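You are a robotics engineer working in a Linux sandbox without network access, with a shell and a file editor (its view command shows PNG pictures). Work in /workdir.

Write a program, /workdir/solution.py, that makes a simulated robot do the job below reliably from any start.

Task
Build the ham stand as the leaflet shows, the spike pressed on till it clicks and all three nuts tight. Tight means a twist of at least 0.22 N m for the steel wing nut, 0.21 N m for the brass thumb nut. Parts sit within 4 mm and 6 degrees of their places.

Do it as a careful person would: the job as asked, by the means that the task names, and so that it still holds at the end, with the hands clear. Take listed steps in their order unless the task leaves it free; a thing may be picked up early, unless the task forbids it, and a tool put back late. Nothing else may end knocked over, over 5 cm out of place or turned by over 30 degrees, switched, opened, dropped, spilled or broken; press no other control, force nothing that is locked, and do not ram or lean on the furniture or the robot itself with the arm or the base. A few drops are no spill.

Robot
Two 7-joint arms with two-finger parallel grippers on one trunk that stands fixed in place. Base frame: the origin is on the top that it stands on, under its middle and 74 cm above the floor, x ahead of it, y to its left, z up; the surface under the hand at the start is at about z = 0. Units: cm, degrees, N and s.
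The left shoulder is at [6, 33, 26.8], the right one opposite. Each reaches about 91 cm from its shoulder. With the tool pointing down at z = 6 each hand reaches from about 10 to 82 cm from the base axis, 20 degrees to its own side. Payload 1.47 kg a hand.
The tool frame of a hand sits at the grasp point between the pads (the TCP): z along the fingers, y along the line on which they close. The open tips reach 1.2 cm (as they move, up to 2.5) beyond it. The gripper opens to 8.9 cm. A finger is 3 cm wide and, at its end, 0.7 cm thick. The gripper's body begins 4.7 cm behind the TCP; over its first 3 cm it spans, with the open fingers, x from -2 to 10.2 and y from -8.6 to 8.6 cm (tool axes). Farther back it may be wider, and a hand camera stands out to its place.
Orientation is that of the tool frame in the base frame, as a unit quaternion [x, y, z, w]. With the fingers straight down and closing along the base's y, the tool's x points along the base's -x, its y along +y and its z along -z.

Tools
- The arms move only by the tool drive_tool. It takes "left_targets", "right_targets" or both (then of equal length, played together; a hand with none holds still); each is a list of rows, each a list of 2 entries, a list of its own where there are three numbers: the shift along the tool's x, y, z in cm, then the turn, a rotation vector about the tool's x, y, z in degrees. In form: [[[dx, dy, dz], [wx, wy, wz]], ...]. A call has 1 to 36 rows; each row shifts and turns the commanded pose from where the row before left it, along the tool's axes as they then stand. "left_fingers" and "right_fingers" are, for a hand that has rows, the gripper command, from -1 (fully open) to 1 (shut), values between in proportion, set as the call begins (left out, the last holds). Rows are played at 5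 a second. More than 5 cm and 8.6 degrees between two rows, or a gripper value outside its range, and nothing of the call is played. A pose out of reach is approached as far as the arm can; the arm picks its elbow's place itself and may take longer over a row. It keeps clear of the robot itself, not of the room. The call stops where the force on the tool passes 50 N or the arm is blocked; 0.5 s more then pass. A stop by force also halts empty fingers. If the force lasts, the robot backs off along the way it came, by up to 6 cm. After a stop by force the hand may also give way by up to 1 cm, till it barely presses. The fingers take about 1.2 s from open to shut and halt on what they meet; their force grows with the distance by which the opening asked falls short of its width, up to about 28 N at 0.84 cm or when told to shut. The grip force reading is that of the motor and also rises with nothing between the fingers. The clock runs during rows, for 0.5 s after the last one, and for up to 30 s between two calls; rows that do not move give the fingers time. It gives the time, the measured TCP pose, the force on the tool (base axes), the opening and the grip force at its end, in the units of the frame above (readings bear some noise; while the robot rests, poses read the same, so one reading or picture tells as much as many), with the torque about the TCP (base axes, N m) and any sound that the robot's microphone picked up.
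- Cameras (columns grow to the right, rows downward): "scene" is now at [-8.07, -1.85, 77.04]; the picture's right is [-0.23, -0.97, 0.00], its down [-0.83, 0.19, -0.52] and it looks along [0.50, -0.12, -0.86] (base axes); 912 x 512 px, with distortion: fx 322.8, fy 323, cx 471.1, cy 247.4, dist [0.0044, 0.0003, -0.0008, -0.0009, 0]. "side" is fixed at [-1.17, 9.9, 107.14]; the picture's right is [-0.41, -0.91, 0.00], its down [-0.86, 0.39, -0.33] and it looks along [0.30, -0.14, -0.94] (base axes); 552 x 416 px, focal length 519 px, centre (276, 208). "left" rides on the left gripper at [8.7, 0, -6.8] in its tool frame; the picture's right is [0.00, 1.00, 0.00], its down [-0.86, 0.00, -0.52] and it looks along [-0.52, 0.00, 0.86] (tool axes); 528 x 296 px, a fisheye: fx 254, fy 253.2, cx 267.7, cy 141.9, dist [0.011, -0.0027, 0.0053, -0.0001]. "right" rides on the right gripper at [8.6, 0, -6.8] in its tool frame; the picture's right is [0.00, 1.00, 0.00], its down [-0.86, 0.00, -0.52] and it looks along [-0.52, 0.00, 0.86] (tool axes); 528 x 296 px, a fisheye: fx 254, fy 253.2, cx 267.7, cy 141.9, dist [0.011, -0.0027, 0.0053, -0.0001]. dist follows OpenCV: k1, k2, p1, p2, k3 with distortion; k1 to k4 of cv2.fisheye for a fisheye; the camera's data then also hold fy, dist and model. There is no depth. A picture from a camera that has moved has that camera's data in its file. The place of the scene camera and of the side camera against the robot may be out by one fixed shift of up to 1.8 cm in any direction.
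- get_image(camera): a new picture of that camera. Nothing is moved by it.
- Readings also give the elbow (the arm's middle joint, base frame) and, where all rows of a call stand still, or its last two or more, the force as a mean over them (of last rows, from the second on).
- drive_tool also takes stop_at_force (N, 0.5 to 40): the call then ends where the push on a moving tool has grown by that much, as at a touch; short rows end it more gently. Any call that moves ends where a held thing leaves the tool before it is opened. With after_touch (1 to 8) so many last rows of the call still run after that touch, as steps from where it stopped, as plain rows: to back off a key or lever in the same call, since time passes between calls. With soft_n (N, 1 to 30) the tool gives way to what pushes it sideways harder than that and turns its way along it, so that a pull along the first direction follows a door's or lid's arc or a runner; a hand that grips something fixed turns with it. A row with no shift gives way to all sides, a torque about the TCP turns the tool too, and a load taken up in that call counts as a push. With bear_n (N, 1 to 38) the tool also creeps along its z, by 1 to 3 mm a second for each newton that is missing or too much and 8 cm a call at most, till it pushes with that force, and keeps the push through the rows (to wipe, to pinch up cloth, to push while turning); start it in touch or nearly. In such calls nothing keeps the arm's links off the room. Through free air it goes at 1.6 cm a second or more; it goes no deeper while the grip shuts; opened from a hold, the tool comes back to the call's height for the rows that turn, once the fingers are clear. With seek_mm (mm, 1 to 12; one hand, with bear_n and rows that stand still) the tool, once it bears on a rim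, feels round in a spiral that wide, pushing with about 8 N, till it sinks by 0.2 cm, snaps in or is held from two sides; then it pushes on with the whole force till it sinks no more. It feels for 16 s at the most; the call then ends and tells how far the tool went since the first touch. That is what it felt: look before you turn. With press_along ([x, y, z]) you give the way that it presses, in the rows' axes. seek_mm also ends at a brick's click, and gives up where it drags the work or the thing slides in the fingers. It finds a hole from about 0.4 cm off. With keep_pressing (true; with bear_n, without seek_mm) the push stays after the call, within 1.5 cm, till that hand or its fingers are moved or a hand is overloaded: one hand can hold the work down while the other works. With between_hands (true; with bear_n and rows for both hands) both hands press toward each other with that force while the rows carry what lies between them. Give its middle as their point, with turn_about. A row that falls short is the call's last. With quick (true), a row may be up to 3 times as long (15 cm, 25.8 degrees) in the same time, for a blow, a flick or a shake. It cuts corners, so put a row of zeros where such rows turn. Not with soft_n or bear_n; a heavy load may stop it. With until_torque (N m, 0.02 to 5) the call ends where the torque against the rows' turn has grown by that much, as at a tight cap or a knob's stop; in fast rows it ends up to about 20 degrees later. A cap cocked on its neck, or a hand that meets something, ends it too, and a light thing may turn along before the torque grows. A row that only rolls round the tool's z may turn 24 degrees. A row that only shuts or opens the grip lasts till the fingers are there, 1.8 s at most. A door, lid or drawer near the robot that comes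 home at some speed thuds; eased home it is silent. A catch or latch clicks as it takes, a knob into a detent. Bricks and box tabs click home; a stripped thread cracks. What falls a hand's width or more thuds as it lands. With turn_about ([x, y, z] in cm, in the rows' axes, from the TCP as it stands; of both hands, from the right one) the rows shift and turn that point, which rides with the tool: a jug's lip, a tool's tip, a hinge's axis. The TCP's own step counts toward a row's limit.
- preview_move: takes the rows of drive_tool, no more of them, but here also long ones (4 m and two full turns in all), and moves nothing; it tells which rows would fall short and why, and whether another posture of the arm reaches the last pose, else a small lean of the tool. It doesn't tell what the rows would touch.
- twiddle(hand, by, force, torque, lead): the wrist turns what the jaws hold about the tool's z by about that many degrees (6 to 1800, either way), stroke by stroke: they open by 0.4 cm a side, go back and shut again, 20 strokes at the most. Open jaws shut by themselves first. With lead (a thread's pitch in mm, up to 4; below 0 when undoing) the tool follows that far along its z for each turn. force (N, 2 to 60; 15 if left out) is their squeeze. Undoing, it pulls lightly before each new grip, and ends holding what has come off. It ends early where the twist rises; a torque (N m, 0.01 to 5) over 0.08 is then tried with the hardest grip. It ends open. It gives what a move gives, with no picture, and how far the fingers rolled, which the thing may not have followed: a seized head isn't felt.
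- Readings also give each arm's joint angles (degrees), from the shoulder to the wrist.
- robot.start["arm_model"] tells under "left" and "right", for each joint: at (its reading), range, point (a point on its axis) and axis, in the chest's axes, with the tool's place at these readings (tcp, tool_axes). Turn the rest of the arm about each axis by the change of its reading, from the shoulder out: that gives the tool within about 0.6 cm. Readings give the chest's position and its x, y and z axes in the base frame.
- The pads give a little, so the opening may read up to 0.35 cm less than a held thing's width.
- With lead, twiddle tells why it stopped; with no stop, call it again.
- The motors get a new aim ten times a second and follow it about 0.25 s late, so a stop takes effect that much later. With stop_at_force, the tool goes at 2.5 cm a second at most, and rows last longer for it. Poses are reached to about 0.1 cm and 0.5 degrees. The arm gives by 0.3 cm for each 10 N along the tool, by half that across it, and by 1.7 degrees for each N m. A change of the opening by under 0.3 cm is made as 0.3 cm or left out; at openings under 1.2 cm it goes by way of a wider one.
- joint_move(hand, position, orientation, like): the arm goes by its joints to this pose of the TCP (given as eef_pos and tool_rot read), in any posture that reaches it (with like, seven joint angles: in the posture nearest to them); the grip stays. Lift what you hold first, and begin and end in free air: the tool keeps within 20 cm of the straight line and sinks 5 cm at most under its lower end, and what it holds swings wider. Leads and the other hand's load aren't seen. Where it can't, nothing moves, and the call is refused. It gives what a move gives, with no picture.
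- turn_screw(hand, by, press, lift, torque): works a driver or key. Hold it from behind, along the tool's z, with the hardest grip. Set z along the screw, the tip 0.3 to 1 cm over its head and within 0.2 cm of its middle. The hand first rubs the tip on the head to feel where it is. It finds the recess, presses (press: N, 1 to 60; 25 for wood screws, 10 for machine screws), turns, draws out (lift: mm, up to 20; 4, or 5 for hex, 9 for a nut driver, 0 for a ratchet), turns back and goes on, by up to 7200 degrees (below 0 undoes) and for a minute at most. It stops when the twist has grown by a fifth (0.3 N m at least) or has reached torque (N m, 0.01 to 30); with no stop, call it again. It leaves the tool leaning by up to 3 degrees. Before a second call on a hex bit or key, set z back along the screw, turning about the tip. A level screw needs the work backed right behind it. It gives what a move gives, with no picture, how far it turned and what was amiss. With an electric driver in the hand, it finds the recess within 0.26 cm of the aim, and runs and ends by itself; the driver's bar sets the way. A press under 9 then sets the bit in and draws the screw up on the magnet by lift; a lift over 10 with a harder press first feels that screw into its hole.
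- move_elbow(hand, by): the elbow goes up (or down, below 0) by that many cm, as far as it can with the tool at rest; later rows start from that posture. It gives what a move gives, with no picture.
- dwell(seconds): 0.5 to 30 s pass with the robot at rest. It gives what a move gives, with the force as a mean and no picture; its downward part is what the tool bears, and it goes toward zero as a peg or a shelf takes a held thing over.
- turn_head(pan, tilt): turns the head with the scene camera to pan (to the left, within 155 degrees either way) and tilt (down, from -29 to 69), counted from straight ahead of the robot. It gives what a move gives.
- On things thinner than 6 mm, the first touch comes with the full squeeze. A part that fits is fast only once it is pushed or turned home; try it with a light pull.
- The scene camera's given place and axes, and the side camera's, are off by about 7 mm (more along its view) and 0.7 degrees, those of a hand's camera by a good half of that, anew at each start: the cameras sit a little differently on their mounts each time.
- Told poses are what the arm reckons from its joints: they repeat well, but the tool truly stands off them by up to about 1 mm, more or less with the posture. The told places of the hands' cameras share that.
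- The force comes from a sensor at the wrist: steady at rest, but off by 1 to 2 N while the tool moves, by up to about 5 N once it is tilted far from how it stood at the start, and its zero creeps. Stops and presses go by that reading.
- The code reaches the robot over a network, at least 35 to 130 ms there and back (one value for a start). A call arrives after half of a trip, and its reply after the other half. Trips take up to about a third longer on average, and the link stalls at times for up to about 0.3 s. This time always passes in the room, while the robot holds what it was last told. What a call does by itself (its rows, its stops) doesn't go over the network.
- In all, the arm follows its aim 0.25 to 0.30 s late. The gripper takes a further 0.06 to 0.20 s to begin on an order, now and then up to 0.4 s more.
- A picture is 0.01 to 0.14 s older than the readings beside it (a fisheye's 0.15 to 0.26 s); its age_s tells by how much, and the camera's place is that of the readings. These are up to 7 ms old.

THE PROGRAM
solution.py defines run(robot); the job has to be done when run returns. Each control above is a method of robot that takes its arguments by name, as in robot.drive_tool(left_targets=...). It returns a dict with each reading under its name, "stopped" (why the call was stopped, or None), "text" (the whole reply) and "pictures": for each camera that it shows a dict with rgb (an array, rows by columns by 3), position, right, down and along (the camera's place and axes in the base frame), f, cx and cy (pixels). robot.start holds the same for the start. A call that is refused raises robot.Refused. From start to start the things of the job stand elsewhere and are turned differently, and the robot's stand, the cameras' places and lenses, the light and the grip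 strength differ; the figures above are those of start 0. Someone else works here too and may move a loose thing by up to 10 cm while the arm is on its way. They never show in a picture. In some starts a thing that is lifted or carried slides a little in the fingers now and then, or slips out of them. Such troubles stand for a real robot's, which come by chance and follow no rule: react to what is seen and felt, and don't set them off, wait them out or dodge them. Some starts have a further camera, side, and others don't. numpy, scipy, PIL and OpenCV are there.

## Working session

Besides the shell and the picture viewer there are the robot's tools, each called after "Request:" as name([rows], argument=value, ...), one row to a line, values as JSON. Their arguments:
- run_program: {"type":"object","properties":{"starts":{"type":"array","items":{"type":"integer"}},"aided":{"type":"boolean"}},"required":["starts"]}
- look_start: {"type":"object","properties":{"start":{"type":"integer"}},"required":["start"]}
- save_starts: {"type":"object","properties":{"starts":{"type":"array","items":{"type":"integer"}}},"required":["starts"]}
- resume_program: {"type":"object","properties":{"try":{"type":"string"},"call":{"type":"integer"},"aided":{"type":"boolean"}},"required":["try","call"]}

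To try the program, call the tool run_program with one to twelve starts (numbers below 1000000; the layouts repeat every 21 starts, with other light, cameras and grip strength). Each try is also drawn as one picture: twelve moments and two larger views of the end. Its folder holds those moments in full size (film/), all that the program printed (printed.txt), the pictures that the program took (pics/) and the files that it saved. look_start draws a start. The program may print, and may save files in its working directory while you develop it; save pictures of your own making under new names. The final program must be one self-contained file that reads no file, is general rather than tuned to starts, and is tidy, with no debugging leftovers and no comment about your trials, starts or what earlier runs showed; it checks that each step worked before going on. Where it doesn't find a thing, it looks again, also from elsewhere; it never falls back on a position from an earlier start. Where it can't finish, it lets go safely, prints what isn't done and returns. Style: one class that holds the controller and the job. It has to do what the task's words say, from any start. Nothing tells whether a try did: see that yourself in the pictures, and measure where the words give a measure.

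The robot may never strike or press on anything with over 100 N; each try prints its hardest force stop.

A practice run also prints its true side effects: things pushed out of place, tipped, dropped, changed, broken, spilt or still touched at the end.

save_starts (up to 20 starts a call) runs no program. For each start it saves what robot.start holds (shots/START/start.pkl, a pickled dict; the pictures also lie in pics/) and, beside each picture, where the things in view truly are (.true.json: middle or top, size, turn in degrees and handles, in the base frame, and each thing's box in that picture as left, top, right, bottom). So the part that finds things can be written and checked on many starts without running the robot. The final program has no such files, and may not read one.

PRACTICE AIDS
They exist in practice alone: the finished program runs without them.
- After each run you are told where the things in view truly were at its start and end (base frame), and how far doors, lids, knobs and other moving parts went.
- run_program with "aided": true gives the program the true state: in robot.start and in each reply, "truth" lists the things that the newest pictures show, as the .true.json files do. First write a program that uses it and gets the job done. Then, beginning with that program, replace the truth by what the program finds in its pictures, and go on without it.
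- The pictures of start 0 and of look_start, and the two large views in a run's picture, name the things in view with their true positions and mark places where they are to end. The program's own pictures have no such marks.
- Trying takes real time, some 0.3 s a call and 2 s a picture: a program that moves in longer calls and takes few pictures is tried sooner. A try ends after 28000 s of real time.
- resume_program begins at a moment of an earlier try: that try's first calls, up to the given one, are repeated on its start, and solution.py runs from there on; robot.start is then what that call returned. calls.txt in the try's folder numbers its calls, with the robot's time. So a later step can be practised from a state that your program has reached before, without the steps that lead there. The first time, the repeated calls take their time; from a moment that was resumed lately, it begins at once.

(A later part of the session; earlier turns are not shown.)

```bash
cd /workdir; cat src/g_track.py src/h_job.py
```

```text
    # ------------------------------------------------------------- keeping track

    def note(self, thing, at):
        """Notes where a thing is; what sits on it goes along."""
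        thing.pose = at
        for other in self.things:
            if other.host is thing:
                self.note(other, at @ other.seat)

    def lose(self, thing, why):
        """Marks a thing as one to look for, and breaks off what is being done."""
        thing.sure = False
        if thing.kind is not UPRIGHT or not thing.done:
            thing.host = None
        raise RuntimeError(f"the {thing.kind.name} {why}")

    def confirm(self, thing, view, spread):
        """Fits a thing to a picture near its noted pose; tells whether it is there."""
        if thing.kind.round and abs(thing.pose[2, 2]) > 0.9:
            spread = (*spread[:5], 0.1)
        at, edges = self.fit(thing, thing.pose, [view], spread, (8, 6, 4, 3, 2, 1.5))
        self.debug("confirm", thing.kind.name, f"{edges:.2f}", np.array(self.likeness(thing, at, view)), (at - thing.pose)[:3, 3], turn_between(thing.pose, at))  # DBG
        if edges < (0.25 if thing.kind is SPIKE else 0.42):
            return False
        self.note(thing, at)
        return True

    def regauge(self, thing):
        """Measures how a held thing sits between the fingers, also where it has slid or swung."""
        hand = thing.hand
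        view = self.look(hand)
        if self.width(hand) < 0.15 or self.readings[hand + "_grip_force"] < 8:
            thing.pose = pose(view.tool[:3, 3] * (1, 1, 0)) @ thing.kind.rests[0]
            thing.hand = None
            self.lose(thing, "has left the fingers")
        axes, pad = view.tool[:3, :3], shift(z=fingertip(self.width(hand)) - 0.7)
        at, edges = self.fit(thing, view.tool @ thing.grip, [view], HELD, (6, 4, 3, 2, 1.5), axes)
        down = unit(axes.T @ -Z * (1, 0, 1))
        best = edges + 0.08
        for slide in np.arange(0, 2.2, 0.3) if edges < 0.85 else ():
            for swing in (0, 6, -6, 13, -13, 22, -22, 33, -33, 46, -46, 60, -60):
                moved = pose(slide * down) @ pad @ turn(Y, swing) @ inverse(pad) @ thing.grip
                trial, found = self.fit(thing, view.tool @ moved, [view], HELD, (6, 3, 1.5), axes)
                if found - abs(swing) / 600 > best:
                    at, edges, best = trial, found, found - abs(swing) / 600
        self.debug("held", thing.kind.name, f"{edges:.2f}", np.array(self.likeness(thing, at, view)), (inverse(view.tool) @ at - thing.grip)[:3, 3], thing.grip[:3, :3] @ turn_between(thing.grip, inverse(view.tool) @ at))  # DBG
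        thing.sure = edges > 0.4
        if thing.sure:
            thing.grip = inverse(view.tool) @ at
        return view

    def views_from(self, hand, tools, most):
        """Pictures from up to so many of the tool poses, of those that the hand can well reach."""
        if not self.load(hand) and self.width(hand) < OPEN - 0.5:
            self.set_opening(hand, OPEN)
        joints, costs = self.postures(hand, np.array(tools)[:, None])
        chosen = [k for k in np.flatnonzero(costs < 4)
                  if self.gaps(hand, joints[k, None])[3:].min() > BERTH][:most]
        views, postures = [], list(joints[chosen])
        while postures:
            postures.sort(key=lambda posture: np.abs(posture - self.joints(hand)).sum())
            try:
                self.travel(hand, postures.pop(0))
            except RuntimeError:
                continue
            views.append(self.look(hand))
        return views

    def overview(self, hand, height):
        """Pictures of the table all round an arm, from above everything on it."""
        foot = self.arms[hand].shoulder * (1, 1, 0)
        tools = [pose(foot) @ turn(Z, heading) @ shift(reach, 0, height) @ turn(Z, 180)
                 @ turn(Y, EYE_TILT + lean) @ DOWN @ pose(-EYE)
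                 for heading, reach, lean in ((-62, 34, -12), (-22, 58, 0), (0, 34, -12),
                                              (22, 58, 0), (62, 34, -12))]
        return self.views_from(hand, tools, len(tools))

    def nearest_hands(self, place):
        return sorted(HANDS, key=lambda hand: np.linalg.norm(self.arms[hand].shoulder - place)
                      + 25 * bool(self.load(hand)))

    def calibrate(self, hand, earlier):
        """Finds how the camera sits on its hand, from pictures of the board from all round."""
        board = self.board
        near = carry(inverse(board.pose), self.arms[hand].shoulder[None])[0, 0]
        target = carry(board.pose, np.array([[np.clip(near / 3, -10, 10), 0, BOARD_TOP]]))[0]
        tools = [viewpoint(target, heading + 30 * k, lean, distance)
                 for k, (lean, distance) in enumerate([(10, 29), (31, 27), (45, 33), (25, 38)])
                 for heading in (0, 120, 240)]
        views = self.views_from(hand, tools, 6) + earlier
        spread, trials = (0.08, 0.08, 0.01, 0.05, 0.05, 0.2), []
        starts = [board.pose]
        if not self.calibrated:
            spread, starts = (1, 1, 0.01, 0.05, 0.05, 2), [board.pose, board.pose @ turn(Z, 180)]
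        for at in starts:
            self.mounts[hand] = np.eye(4)
            for windows in ((14, 10, 7, 5, 3), (3, 2, 2, 1.5)):
                at, edges = self.fit(board, at, views, spread, windows, mount=True)
            trials.append((edges, at, self.mounts[hand]))
        self.debug("calibrated", hand, len(views), [round(trial[0], 2) for trial in trials])  # DBG
        edges, at, self.mounts[hand] = max(trials, key=lambda trial: trial[0])
        if edges < 0.7:
            self.mounts[hand] = np.eye(4)
            self.lose(board, "is not where it seemed to be")
        if not self.calibrated:
            self.note(board, at)
        self.calibrated.add(hand)
        for view in views:
            view.shades.clear()
        return views

    def identify(self, things, views, least, area=TABLE_AREA, fallen=False):
        """Shares out what the pictures show among things; with this merit a sighting is sure."""
        kinds = {thing.kind.name: thing for thing in things}
        found = [(merit, name, at) for name, thing in kinds.items() for merit, at in
                 self.sightings(thing, views, thing.kind.rests[:None if fallen else 1], area)]
        things, placed = list(things), self.known(None)
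        for merit, name, at in sorted(found, key=lambda sighting: -sighting[0]):
            thing = next((thing for thing in things if thing.kind.name == name), None)
            if thing and self.room(thing.shape, at[None], placed, 0)[0] > -0.25:
                self.debug("found", name, f"{merit:.2f}", at[:3, 3], at[2, 2].round(1))  # DBG
                things = [other for other in things if other is not thing]
                placed.append(thing)
                self.note(thing, at)
                thing.sure = merit > least

    def inspect(self, thing):
        """Looks closely for a thing round the place where it is thought to be."""
        place = carry(thing.pose, thing.shape.middle[None])[0]
        distance, views = 23 + 1.3 * thing.shape.radius, []
        for hand in self.nearest_hands(place):
            tools = [viewpoint(place, heading + 60 * k, lean, distance + farther)
                     for k, (lean, farther) in enumerate([(35, 0), (20, 0), (20, 8), (35, 16)])
                     for heading in (0, 120, 240)]
            views += self.views_from(hand, tools, 3 - len(views)) if len(views) < 2 else []
        if views:
            self.identify([thing], views, 0.55, (place[:2] - 15, place[:2] + 15), True)

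    def missing(self):
        return [thing for thing in self.things if not (thing.sure or thing.hand)]

    def survey(self):
        """Finds the table and what is on it, and learns on the way how the cameras sit."""
        for hand in HANDS:
            self.lift(hand, max(40 - self.tool(hand)[2, 3], 0), 3.0)
        views = {hand: self.overview(hand, 46) for hand in HANDS}
        self.find_table(sum(views.values(), []))
        for kind in (BOARD, LEAFLET, UPRIGHT):
            self.identify([thing for thing in self.missing() if thing.kind is kind],
                          sum(views.values(), []), 0.3)
        if self.board.pose is None:
            raise RuntimeError("the board is not to be seen")
        for hand in self.nearest_hands(self.board.pose[:3, 3]):
            views[hand] = self.calibrate(hand, views[hand])
        for steel in (False, True):
            self.identify([thing for thing in self.missing()
                           if (thing.kind.colour == "steel") == steel], sum(views.values(), []), 0.55)

    def search(self):
        """Finds again whatever is missing: near its last place, else anywhere on the table."""
        for height in (None, 40, 46):
            if height and self.missing():
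                views = [view for hand in HANDS for view in self.overview(hand, height)]
                self.identify(self.missing(), views, 0.7, fallen=True)
            for thing in self.missing():
                if thing.pose is not None:
                    self.inspect(thing)

    # ------------------------------------------------------------------ handling

    def take(self, thing):
        """Grips and lifts a thing, looking on the way down whether it is still there."""
        plan, hand = thing.plan, thing.plan.hand
        self.set_opening(hand, plan.width + GAPE)
        self.approach(hand, plan.start, plan.pick)
        thing.pose = plan.pick @ inverse(plan.tool)
        for back, step in ((3, 2.0), (0, 0.5)):
            if not self.confirm(thing, self.look(hand), RESTING):
                self.lose(thing, "is no longer where it was")
            tool = thing.pose @ plan.tool @ shift(z=-back)
            if self.move(hand, tool, step, stop_at_force=6):
                self.barred.append((hand, tool))
                self.lose(thing, "could not be reached: the fingers met something")
        self.set_opening(hand, plan.width - 0.3 if thing.kind is CUP else 0)
        self.debug("gripped", self.width(hand), plan.width, self.readings[hand + "_grip_force"], self.force(hand))  # DBG
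        if abs(self.width(hand) - plan.width) > 0.4 or self.readings[hand + "_grip_force"] < 8:
            self.lose(thing, "is not between the fingers as it should be")
        thing.hand, thing.grip = hand, inverse(plan.tool)
        self.lift(hand, LIFT)
        self.regauge(thing)

    def held_pose(self, thing):
        return self.tool(thing.hand) @ thing.grip

    def bring(self, thing, goal, step=0.5):
        """Moves a held thing to a pose; a turn too fine for the arm is left out."""
        at = self.held_pose(thing)
        if gap_between(at, goal)[1] < FINEST_TURN:
            goal = pose(goal[:3, 3], at[:3, :3])
        return self.move(thing.hand, goal @ inverse(thing.grip), step, stop_at_force=8)

    def release(self, thing):
        hand = thing.hand
        thing.pose, thing.hand = self.held_pose(thing), None
        self.set_opening(hand, thing.plan.width + GAPE)
        self.move(hand, self.tool(hand) @ shift(z=-HOVER), 1.5)

    def stage(self, thing):
        """Sets a held thing down on the table."""
        plan, hand = thing.plan, thing.hand
        self.approach(hand, plan.end, plan.goal @ plan.tool)
        self.regauge(thing)
        if thing.sure:
            self.bring(thing, shift(z=0.7) @ plan.goal, 1.0)
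        self.lift(hand, -1.2 if thing.sure else -LIFT - 1, 0.1, stop_at_force=2)
        self.debug("set down", self.height(thing.shape, self.held_pose(thing)))  # DBG
        self.release(thing)
        if plan.goal[2, 2] > 0.8:
            heading = np.degrees(np.arctan2(-thing.pose[0, 1], thing.pose[1, 1]))
            thing.pose = pose(thing.pose[:3, 3] * (1, 1, 0)) @ turn(Z, heading)
        thing.sure = self.confirm(thing, self.look(hand), RESTING)

    def check_host(self, host, view):
        if not self.confirm(host, view, STANDING if host is self.board else SEATED):
            self.lose(self.board, "is no longer where it was")

    def aim(self, thing, host, seat):
        """Brings a held thing just over the place where it enters its seat."""
        for gap in (1.0, 0.6):
            self.check_host(host, self.regauge(thing))
            if not thing.sure or gap_between(thing.grip, inverse(thing.plan.tool))[1] > 6:
                raise RuntimeError(f"the {thing.kind.name} has shifted in the fingers")
            self.bring(thing, shift(z=thing.kind.entry + gap) @ host.pose @ seat)
        self.bring(thing, shift(z=thing.kind.entry + 0.3) @ host.pose @ seat)

    def sink(self, thing, seat, force):
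        """Lowers a held thing till it bears with this force, giving way to what guides it."""
        hand = thing.hand
        for _ in range(4):
            before = self.held_pose(thing)[2, 3]
            rows = int(np.clip(10 + 3.2 * (before - seat[2, 3]), 10, 36))
            self.drive(hand, [STILL] * rows, bear_n=force, soft_n=2,
                       press_along=(-self.tool(hand)[2, :3]).tolist())
            now = self.held_pose(thing)[2, 3]
            if now < seat[2, 3] + 0.12 or now > before - 0.1:
                return

    def insert(self, thing, host):
        """Puts a held thing into its seat, a nut onto its thread; if it sticks, aims a bit aside."""
        plan, hand, kind = thing.plan, thing.hand, thing.kind
        seat = inverse(host.pose) @ plan.goal
        self.approach(hand, plan.end, plan.goal @ plan.tool)
        if kind.pitch:
            seat = seat @ turn(Z, 90)
            self.drive(hand, [[[0, 0, 0], [0, 0, -22.5]]] * 4)
        for k, radius in enumerate((0, 0, 0.1, 0.1, 0.1, 0.18, 0.18, 0.18)):
            self.aim(thing, host, seat @ turn(Z, 130 * k) @ shift(radius) @ turn(Z, -130 * k))
            self.debug("aimed", self.off(thing, host, seat))  # DBG
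            if kind.pitch:
                self.lift(hand, -1.0, 0.08, stop_at_force=3)
            else:
                self.sink(thing, host.pose @ seat, 5 if k == 0 else 8)
            self.debug("sunk", self.off(thing, host, seat))  # DBG
            self.check_host(host, self.regauge(thing))
            self.debug("seen", self.off(thing, host, seat))  # DBG
            x, y, z = (inverse(host.pose @ seat) @ self.held_pose(thing))[:3, 3]
            if thing.sure and np.hypot(x, y) < 0.3 and z < (
                    kind.entry - 0.03 if kind.pitch else 0.45 if kind is SPIKE else 0.25):
                thing.host, thing.seat = host, seat
                return
            self.lift(hand, kind.entry + 1.5 - z)
        thing.sure = False
        raise RuntimeError(f"the {kind.name} does not go onto its seat")

    def press(self, spike):
        """Pushes on the spike's tip with the shut fingers until it clicks."""
        plan, hand = spike.plan, spike.plan.hand
        self.set_opening(hand, 0)
        over = shift(z=3.2 + 0.8) @ spike.pose @ pose(axes=plan.tool[:3, :3]) @ shift(z=-fingertip(0))
        self.move(hand, over, 1.0, stop_at_force=6)
        self.check_host(spike.host, self.look(hand))
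        over[:2, 3] = spike.pose[:2, 3]
        self.move(hand, over)
        if not self.lift(hand, -1.1, 0.1, stop_at_force=3):
            self.lose(spike, "is not on its stud")
        for force in (12, 12, 12, 38):
            if not self.clicked:
                self.lift(hand, -1.6 * force / 38 - 0.3, 0.06, stop_at_force=force)
                self.debug("press", (self.tool(hand) @ shift(z=fingertip(0)) - spike.pose)[:3, 3], self.force(hand), self.clicked)  # DBG
        self.lift(hand, LIFT)
        if not self.clicked:
            raise RuntimeError("the spike has not clicked")

    def screw(self, nut):
        """Runs a nut down in half turns, letting go between them, until it is tight."""
        plan, hand, host = nut.plan, nut.plan.hand, nut.host
        start = inverse(host.pose) @ self.tool(hand)
        nut.pose, nut.hand = self.held_pose(nut), None
        gap = (nut.pose - host.pose @ nut.seat)[2, 3]
        for stroke in range(34):
            local = inverse(self.tool(hand)) @ nut.pose
            if stroke and gap > 0.3:
                stopped = self.drive(hand, [[[0, 0, 0], [0, 0, 22.5]]] * 8, until_torque=TWIST)
            else:
                stopped = self.drive(hand, [[[0, 0, 0], (-6 * local[:3, 2]).tolist()]] * 30,
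                                     until_torque=TWIST, turn_about=local[:3, 3].tolist())
            self.debug("stroke", stroke, round(gap, 2), stopped, self.readings[hand + "_wrist_torque"], self.force(hand), self.width(hand))  # DBG
            if stopped:
                self.rest()  # DBG
                self.debug("  rest", self.readings[hand + "_wrist_torque"], turn_between(host.pose @ start, self.tool(hand)))  # DBG
                for twist in (0.3, 0.3, 0.4):  # DBG
                    stopped = self.drive(hand, [[[0, 0, 0], [0, 0, 1.5]]] * 20, until_torque=twist)  # DBG
                    self.debug("  again", stopped, self.readings[hand + "_wrist_torque"], turn_between(host.pose @ start, self.tool(hand)))  # DBG
                self.set_opening(hand, SWEEP)
                self.lift(hand, HOVER)
                return
            self.set_opening(hand, SWEEP)
            self.drive(hand, [[[0, 0, 0], [0, 0, -22.5]]] * 8)
            view = self.look(hand)
            self.check_host(host, view)
            gap -= nut.kind.pitch / 2
            nut.pose = shift(z=gap) @ host.pose @ nut.seat
            if not self.confirm(nut, view, (0.03, 0.03, 0.1, 0.2, 0.2, 10)):
                self.lose(nut, "has come off its thread")
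            gap = (nut.pose - host.pose @ nut.seat)[2, 3]
            self.move(hand, shift(z=gap) @ host.pose @ nut.seat @ shift(z=plan.tool[2, 3])
                      @ pose(axes=(inverse(nut.seat) @ start)[:3, :3]))
            self.set_opening(hand, 0)
        raise RuntimeError(f"the {nut.kind.name} does not get tight")

    def recover(self):
        """Draws the hands out into free air: a loaded one upwards, an empty one along its fingers."""
        for hand in HANDS:
            load = self.load(hand)
            if not load:
                self.set_opening(hand, self.width(hand) + GAPE)
            for _ in range(4):
                if self.gaps(hand, self.joints(hand)[None])[3:].min() < BERTH:
                    tool = self.tool(hand)
                    self.move(hand, shift(z=3) @ tool if load else tool @ shift(z=-3), 1.0)
            if load:
                self.regauge(load)

    # ------------------------------------------------------------------- the job

    def choose(self, kind, seat):
        """The part to go on with: one that is in hand or half mounted, else the nearest."""
        parts = [thing for thing in self.things if thing.kind is kind and not thing.done
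                 and (thing.sure or thing.hand)]
        if not parts:
            raise RuntimeError(f"no {kind.name} is to be seen")
        return min(parts, key=lambda thing: (not (thing.hand or thing.host), thing.pose[2, 2] < 0.9,
                                             np.linalg.norm((thing.pose - seat)[:3, 3])))

    def advance(self, kind, host_kind, seat):
        """Does what a step of the leaflet needs next; tells whether the step is then done."""
        self.search()
        host = next(thing for thing in self.things if thing.kind is host_kind)
        thing = self.choose(kind, host.pose @ seat)
        standing = thing.sure and (thing.hand or thing.pose[2, 2] > 0.9)
        seating = self.plan_seating(thing, host.pose @ seat) if standing else None
        plan = seating or self.plan_staging(thing, host.pose @ seat)
        if not plan:
            self.barred.clear()
            raise RuntimeError(f"no hand can move the {kind.name}")
        thing.plan = plan
        self.debug("plan", kind.name, plan.hand, bool(seating), round(plan.cost, 1), plan.width, plan.goal[:3, 3])  # DBG
        if not thing.hand:
            self.take(thing)
        if not seating:
            self.stage(thing)
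            return False
        self.clicked = False
        self.insert(thing, host)
        self.checkpoint(f"in{sum(t.done for t in self.things)}")  # DBG
        if kind.pitch:
            self.screw(thing)
        else:
            self.release(thing)
        self.note(thing, host.pose @ thing.seat)
        if kind is SPIKE:
            self.press(thing)
        elif not self.confirm(thing, self.look(plan.hand), SEATED):
            self.debug("NOT CONFIRMED")  # DBG
        thing.done = True
        return True

    def persist(self, action, *arguments):
        """Repeats an action until it tells that it is done, setting things right after setbacks."""
        for _ in range(10):
            try:
                if action(*arguments):
                    return
            except RuntimeError as setback:
                print(f"Setback: {setback}.")
                self.debug("SETBACK", setback)  # DBG
                try:
                    self.recover()
                except RuntimeError as loss:
                    print(f"Setback: {loss}.")
        raise RuntimeError("too many setbacks")

    def build(self):
        self.survey()
        self.report()  # DBG
        for number, step in enumerate(STEPS):
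            self.persist(self.advance, *step)
            self.checkpoint(f"done{number}")  # DBG
```

```bash
cd /workdir; cat dev/devbase.py dev/x1.py dev/x2.py dev/lg.py dev/ov.py dev/t7.py dev/t10.py dev/par2.sh; nproc; free -g; ls runs | tail -20
```

```text
import pickle,os
np.set_printoptions(precision=2, suppress=True, linewidth=170)
TN={'ham stand board':BOARD,'wooden upright':UPRIGHT,'dark brace':BRACE,'steel spacer':SPACER,'hoof saddle':SADDLE,'clamp bar':BAR,'red drip cup':CUP,'black cradle':CRADLE,'steel wing nut':WING_NUT,'brass thumb nut':THUMB_NUT,'blunt spike':SPIKE,'leaflet':LEAFLET}
def truepose(t):
    k=TN[t['name']]; y=t['yaw']+(-90 if k is WING_NUT else 18 if k is THUMB_NUT else 0)
    return shift(*t['centre'][:2])@turn(Z,y+(180 if k in(SPIKE,WING_NUT) else 0))@k.rests[0]
class Counter:
    def __init__(s,robot): s.r=robot; s.n=0; s.start=robot.start; s.Refused=robot.Refused; s.log=open('log.txt','w'); s.truth=None
    def __getattr__(s,name):
        def f(**kw):
            s.n+=1
            try: r=getattr(s.r,name)(**kw)
            except s.Refused as e:
                s.log.write(f'{s.n} {name} REFUSED {e} {kw}\n'); s.log.flush(); raise
            if r.get('truth'): s.truth=r['truth']
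            k={a:(f'{len(b)}x{np.round(b[0],2).tolist()}' if a.endswith('targets') else np.round(b,2).tolist() if isinstance(b,list) else b) for a,b in kw.items()}
            extra=[l for l in [l.split('; the commanded')[0] for l in r['text'].split('\n')] if not l.startswith(('left_','right_','chest','head','time','left joints allow','right joints allow'))] if name!='get_image' else ''
            h=kw.get('hand') or ('left' if 'left_targets' in kw else 'right' if 'right_targets' in kw else None)
            st=' '.join(str(r.get(h+x)) for x in('_eef_pos','_ft_force','_wrist_torque','_width')) if h else ''
            s.log.write(f"{s.n} t={r.get('time')} {name} {k} -> {st} {extra}\n"); s.log.flush()
            return r
        return f
class Dev(HamStand):
    def __init__(s,robot):
        robot=Counter(robot)
        if 'arm_model' not in robot.start: robot.start=dict(robot.start,**{k:v for k,v in pickle.load(open('/workdir/runs/006_start0/start.pkl','rb')).items() if k=='arm_model'})
        super().__init__(robot)
    def debug(s,*a): s.robot.log.write('   # '+' '.join(map(str,a))+'\n'); s.robot.log.flush()
    def look(s,hand):
        v=super().look(hand)
        pickle.dump((v.lens,{k:x for k,x in s.readings.items() if k!='pictures'},dict(s.state(),truth=s.robot.truth)),open(f'v{s.robot.n:04d}.pkl','wb'))
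        return v
    def state(s):
        ix=lambda t:None if t is None else [u is t for u in s.things].index(True)
        return dict(things=[dict(vars(t),kind=None,shape=None,host=ix(t.host)) for t in s.things],mounts=s.mounts,calibrated=s.calibrated,table=s.table,arms=s.arms)
    def restore(s,st):
        for t,d in zip(s.things,st['things']):
            vars(t).update({k:v for k,v in d.items() if k not in('kind','shape')}); t.host=None if d['host'] is None else s.things[d['host']]
        s.mounts,s.calibrated,s.table,s.arms=st['mounts'],st['calibrated'],st['table'],st['arms']
    def checkpoint(s,name,extra=None):
        pickle.dump((s.state(),extra,s.robot.n),open(f'cp_{name}.pkl','wb')); s.debug(f'[cp {name} call {s.robot.n}]')
    def resume(s,d,name):
        st,extra,s.robot.n=pickle.load(open(f'/workdir/runs/{d}/cp_{name}.pkl','rb')); s.restore(st); return extra
    def report(s):
        s.checkpoint('survey'); tr=[t for t in (s.robot.start.get('truth') or []) if t['name'] in TN]; out=[]
        pickle.dump(tr,open('truth.pkl','wb'))
        for th in s.things:
            if th.pose is None: out.append('NONE '+th.kind.name); continue
            e=min([(np.linalg.norm(carry(th.pose,th.shape.middle[None])-carry(truepose(t),th.shape.middle[None])),min(gap_between(th.pose,truepose(t)@q)[1] for q in th.kind.symmetries)) for t in tr if TN[t['name']] is th.kind],default=(0,0))
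            if not th.sure or e[0]>.7 or (e[1]>14 and not th.kind.round): out.append(f"{th.kind.name}{'' if th.sure else '?'} {e[0]:.1f} {e[1]:.0f}")
        if out: print('survey:',', '.join(out))
    def off(s,th,host,seat):
        at=s.tool(th.hand)@th.grip; S=host.pose@seat
        return f"{host.pose[:3,:3].T@(at-S)[:3,3]} {host.pose[:3,:3].T@S[:3,:3]@turn_between(S,at)} F{s.force(th.hand)}"
def show(r): return [l[:70] for l in r['text'].split('\n') if not l.startswith(('left','right','chest','head'))]
def run(robot):
    j=Dev(robot)
    try: j.build()
    except Exception as e:
        import traceback; print('EXC',traceback.format_exc()[-400:])
    print('done',sum(t.done for t in j.things))
def run(robot):
    j=Dev(robot); h='right'
    q,c=j.postures(h,[[pose((28,-12,22))@turn(Z,70)@DOWN]]); j.travel(h,q[0]); j.rest()
    out=[]
    def step(tag,d,n=1,**kw):
        T=j.tool(h); r=j.call('drive_tool',right_targets=[[(T[:3,:3].T@np.array(d,float)).tolist(),[0,0,0]]]*n,**kw)
        a=(j.tool(h),j.joints(h)); j.rest(); out.append((tag,np.array(d)*n,a,(j.tool(h),j.joints(h))))
    step('0',[0,0,0])
    for d in ([.02,0,0],[-.02,0,0],[0,.02,0],[0,-.02,0]):
        for k in range(16): step('a',d)
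    for k in range(24): step('z',[0,0,-.05])
    for k in range(12): step('Z',[0,0,-.25])
    for k in range(12): step('U',[0,0,.25])
    for k in range(8): step('M',[0,0,-.1],5)
    for k in range(4): step('N',[0,0,.5],2); step('N',[0,0,-.5],2)
    pickle.dump(out,open('out.pkl','wb'))
# lg.py run from to [mode]: compact log
import sys,re,glob
d=glob.glob(f'/workdir/runs/{sys.argv[1]}')[0] if glob.glob(f'/workdir/runs/{sys.argv[1]}') else glob.glob(f'/workdir/runs/{sys.argv[1]}*')[0]
a,b=int(sys.argv[2]),int(sys.argv[3]); mode=sys.argv[4] if len(sys.argv)>4 else 'a'
n=0
for l in open(d+'/log.txt'):
    l=l.rstrip()
    if not l.startswith('   #'):
        n=int(l.split()[0])
        if not a<=n<=b: continue
        if mode=='d' and not ('stopped' in l or 'heard' in l or 'REFUSED' in l or 'reach' in l): continue
        if ' dwell ' in l and l.endswith('[]'): continue
        if 'get_image' in l: print(n,'pic',l.split("'")[3][0]) if mode=='a' else 0; continue
        l=re.sub(r"\{'hand': '(\w)\w+', 'position.*\} ->",r'\1',l)
        l=l.replace('drive_tool','D').replace('joint_move','J').replace("_targets'",'').replace("'",'').replace('0.0,','0,').replace('0.0]','0]').replace(', ',' ').replace('stop_at_force','saf').replace('[0 0 0]','0').replace('-0 ','0 ')
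        print(l[:260])
    elif a<=n<=b: print(f' {n}#',re.sub(r'\s+',' ',l[4:])[:200])
# ov.py out cols scale crop(y0,y1,x0,x1 in the turned picture)|- draw(0/1) run n1 n2 ...
from off import *
def load(d,n):
    p,rd,st=pickle.load(open(f'{d}/v{int(n):04d}.pkl','rb'))
    j=offline('/workdir/runs/006_start0')
    for t,x in zip(j.things,st['things']):
        vars(t).update({k:v for k,v in x.items() if k not in('kind','shape')}); t.host=None if x['host'] is None else j.things[x['host']]
    j.mounts,j.calibrated,j.table,j.arms=st['mounts'],st['calibrated'],st['table'],st['arms']
    j.robot.p=p; j.readings.update(rd); j.settled=True
    return j,j.look(min(HANDS,key=lambda h:np.linalg.norm(np.array(rd[h+'_eef_pos'])-p['position'])))
def draw(j,v,sc,things=None,on=True):
    im=cv2.resize(np.ascontiguousarray(v.lens['rgb'][...,::-1]),None,fx=sc,fy=sc,interpolation=cv2.INTER_CUBIC)
    for t in (things or j.things) if on else ():
        if t.pose is None: continue
        at=j.tool(t.hand)@t.grip if t.hand else t.pose
        c=j.open_edges(v,t,at)
        for u in j.project(v,carry(at,t.shape.points[c])) if len(c) else (): cv2.circle(im,tuple(((u+.5)*sc-.5).round().astype(int)),0 if sc<2.5 else 1,(0,0,255) if t.hand else (0,255,0),-1)
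    return np.ascontiguousarray(im[::-1,::-1])
def sheet(ims,cols,out):
    while len(ims)%cols: ims.append(np.zeros_like(ims[0]))
    cv2.imwrite(out,np.vstack([np.hstack(ims[i:i+cols]) for i in range(0,len(ims),cols)]))
if __name__=='__main__':
    out,cols,sc,crop,on,d=sys.argv[1:7]; sc=float(sc); ims=[]
    d=glob.glob(f'/workdir/runs/{d}*')[0]
    for n in sys.argv[7:]:
        j,v=load(d,n); im=draw(j,v,sc,on=on=='1')
        if crop!='-': y0,y1,x0,x1=[int(a*sc) for a in eval(crop)]; im=np.ascontiguousarray(im[y0:y1,x0:x1])
        cv2.putText(im,n,(5,20),0,0.6,(0,255,255),2); ims.append(im)
    sheet(ims,int(cols),'/workdir/tmp/'+out)
# survey replay: t7.py dirs...
from ov import *
cv2.setNumThreads(1)
def views_of(d):
    fs=sorted(glob.glob(d+'/sv_*.pkl'))
    if fs:
        j=offline(d); return j,[replay(j,f) for f in fs],[],survey_truth(int(d.split('start')[1]))
    n=pickle.load(open(d+'/cp_survey.pkl','rb'))[2]; j=offline('/workdir/runs/006_start0'); j.arms=pickle.load(open(d+'/cp_survey.pkl','rb'))[0]['arms']
    V=[replay(j,f) for f in sorted(glob.glob(d+'/v0*.pkl')) if int(f[-8:-4])<=n]
    k=sum(v.told[2,3]>42 for v in V[:10])
    return j,V[:k],V[k:],pickle.load(open(d+'/truth.pkl','rb'))
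def run(d,only=None):
    j,V,C,tr=views_of(d); t0=time.time(); merits={}
    j.debug=lambda *a: merits.setdefault(a[1],[]).append(a[2][1:]) if a[0]=='found' else 0
    j.find_table(V)
    for kind in (BOARD,LEAFLET,UPRIGHT):
        if only and kind.name not in only: continue
        j.identify([t for t in j.missing() if t.kind is kind],V,0.3)
    if not only:
        for h in HANDS:
            for w in ((14,10,7,5,3),(3,2,2,1.5)): j.board.pose,f=j.fit(j.board,j.board.pose,[v for v in V+C if v.hand==h],(.7,.7,.01,.05,.05,2),w,mount=True)
        j.calibrated=set(HANDS)
        for v in V: v.shades=[]
        for steel in (False,True): j.identify([t for t in j.missing() if (t.kind.colour=='steel')==steel],V+C,0.55)
    out=[]
    for t in j.things:
        if only and t.kind.name not in only: continue
        if t.pose is None: out.append('NONE '+t.kind.name); continue
        e=min([err(t.kind,t.pose,truepose(u)) for u in tr if TN[u['name']] is t.kind],default=(0,0))
        m=merits[t.kind.name].pop(0)
        out.append(t.kind.name[:3]+m+(f' ({e[0]:.1f},{e[1]:.0f})' if only else f' !!{e[0]:.1f},{e[1]:.0f}' if e[0]>.8 or (e[1]>14 and t.kind not in(SPACER,THUMB_NUT)) else ''))
    print(d.split('/')[-1],f'{time.time()-t0:.0f}s',' '.join(out),flush=True)
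if __name__=='__main__':
    only=os.environ.get('ONLY')
    for a in sys.argv[1:]:
        for d in sorted(glob.glob(f'/workdir/runs/{a}')): run(d,only and only.split(','))
from ov import *
def fromcp(d,name):
    st=pickle.load(open(f'/workdir/runs/{d}/cp_{name}.pkl','rb')); n=st[2]
    fs=[int(f[-8:-4]) for f in sorted(glob.glob(f'/workdir/runs/{d}/v0*.pkl'))]
    j,v=load('/workdir/runs/'+d,max(k for k in fs if k<=n)); st=st[0]
    for t,x in zip(j.things,st['things']):
        vars(t).update({k:v for k,v in x.items() if k not in('kind','shape')}); t.host=None if x['host'] is None else j.things[x['host']]
    j.mounts,j.calibrated,j.table,j.arms=st['mounts'],st['calibrated'],st['table'],st['arms']
    return j
if __name__=='__main__':
    j=fromcp('023_start3','done0'); th=j.things[3]; th.pose=shift(42,44); seat=j.board.pose@STEPS[1][2]; print(seat[:3,3])
    for hand in HANDS:
      for yaw in range(0,360,30):
        tool=seat@turn(Z,yaw)@shift(z=0.35+fingertip(1.6))@DOWN
        things=j.obstacles([th]); fixed=[t for t in things if t.host or t is j.board]
        c,q=j.postures(hand,np.array([[shift(z=3.4)@tool,tool,tool@shift(z=-7)]]),[th])[::-1]
        print(hand,yaw,'room',j.room(j.hand_shape(3.2),tool[None],fixed,1),j.room(j.hand_shape(3.2),tool[None],things,1),'pillar',j.pillar_room(tool[None]),'post',c)
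# par2.sh script "args a" "args b"
export OMP_NUM_THREADS=1 OPENBLAS_NUM_THREADS=1; cd /workdir/dev; set -f
(python3 $1 $2 > ../tmp/a.txt 2>&1 & python3 $1 $3 > ../tmp/b.txt 2>&1; wait); cat ../tmp/a.txt ../tmp/b.txt
2
               total        used        free      shared  buff/cache   available
Mem:               3           0           3           0           0           3
Swap:              0           0           0
019_start4
020_start12
020_start13
020_start18
020_start2
020_start7
020_start9
021_start12
021_start13
021_start18
021_start2
021_start7
021_start9
022_start7
023_start0
023_start1
023_start2
023_start3
023_start4
023_start5
```

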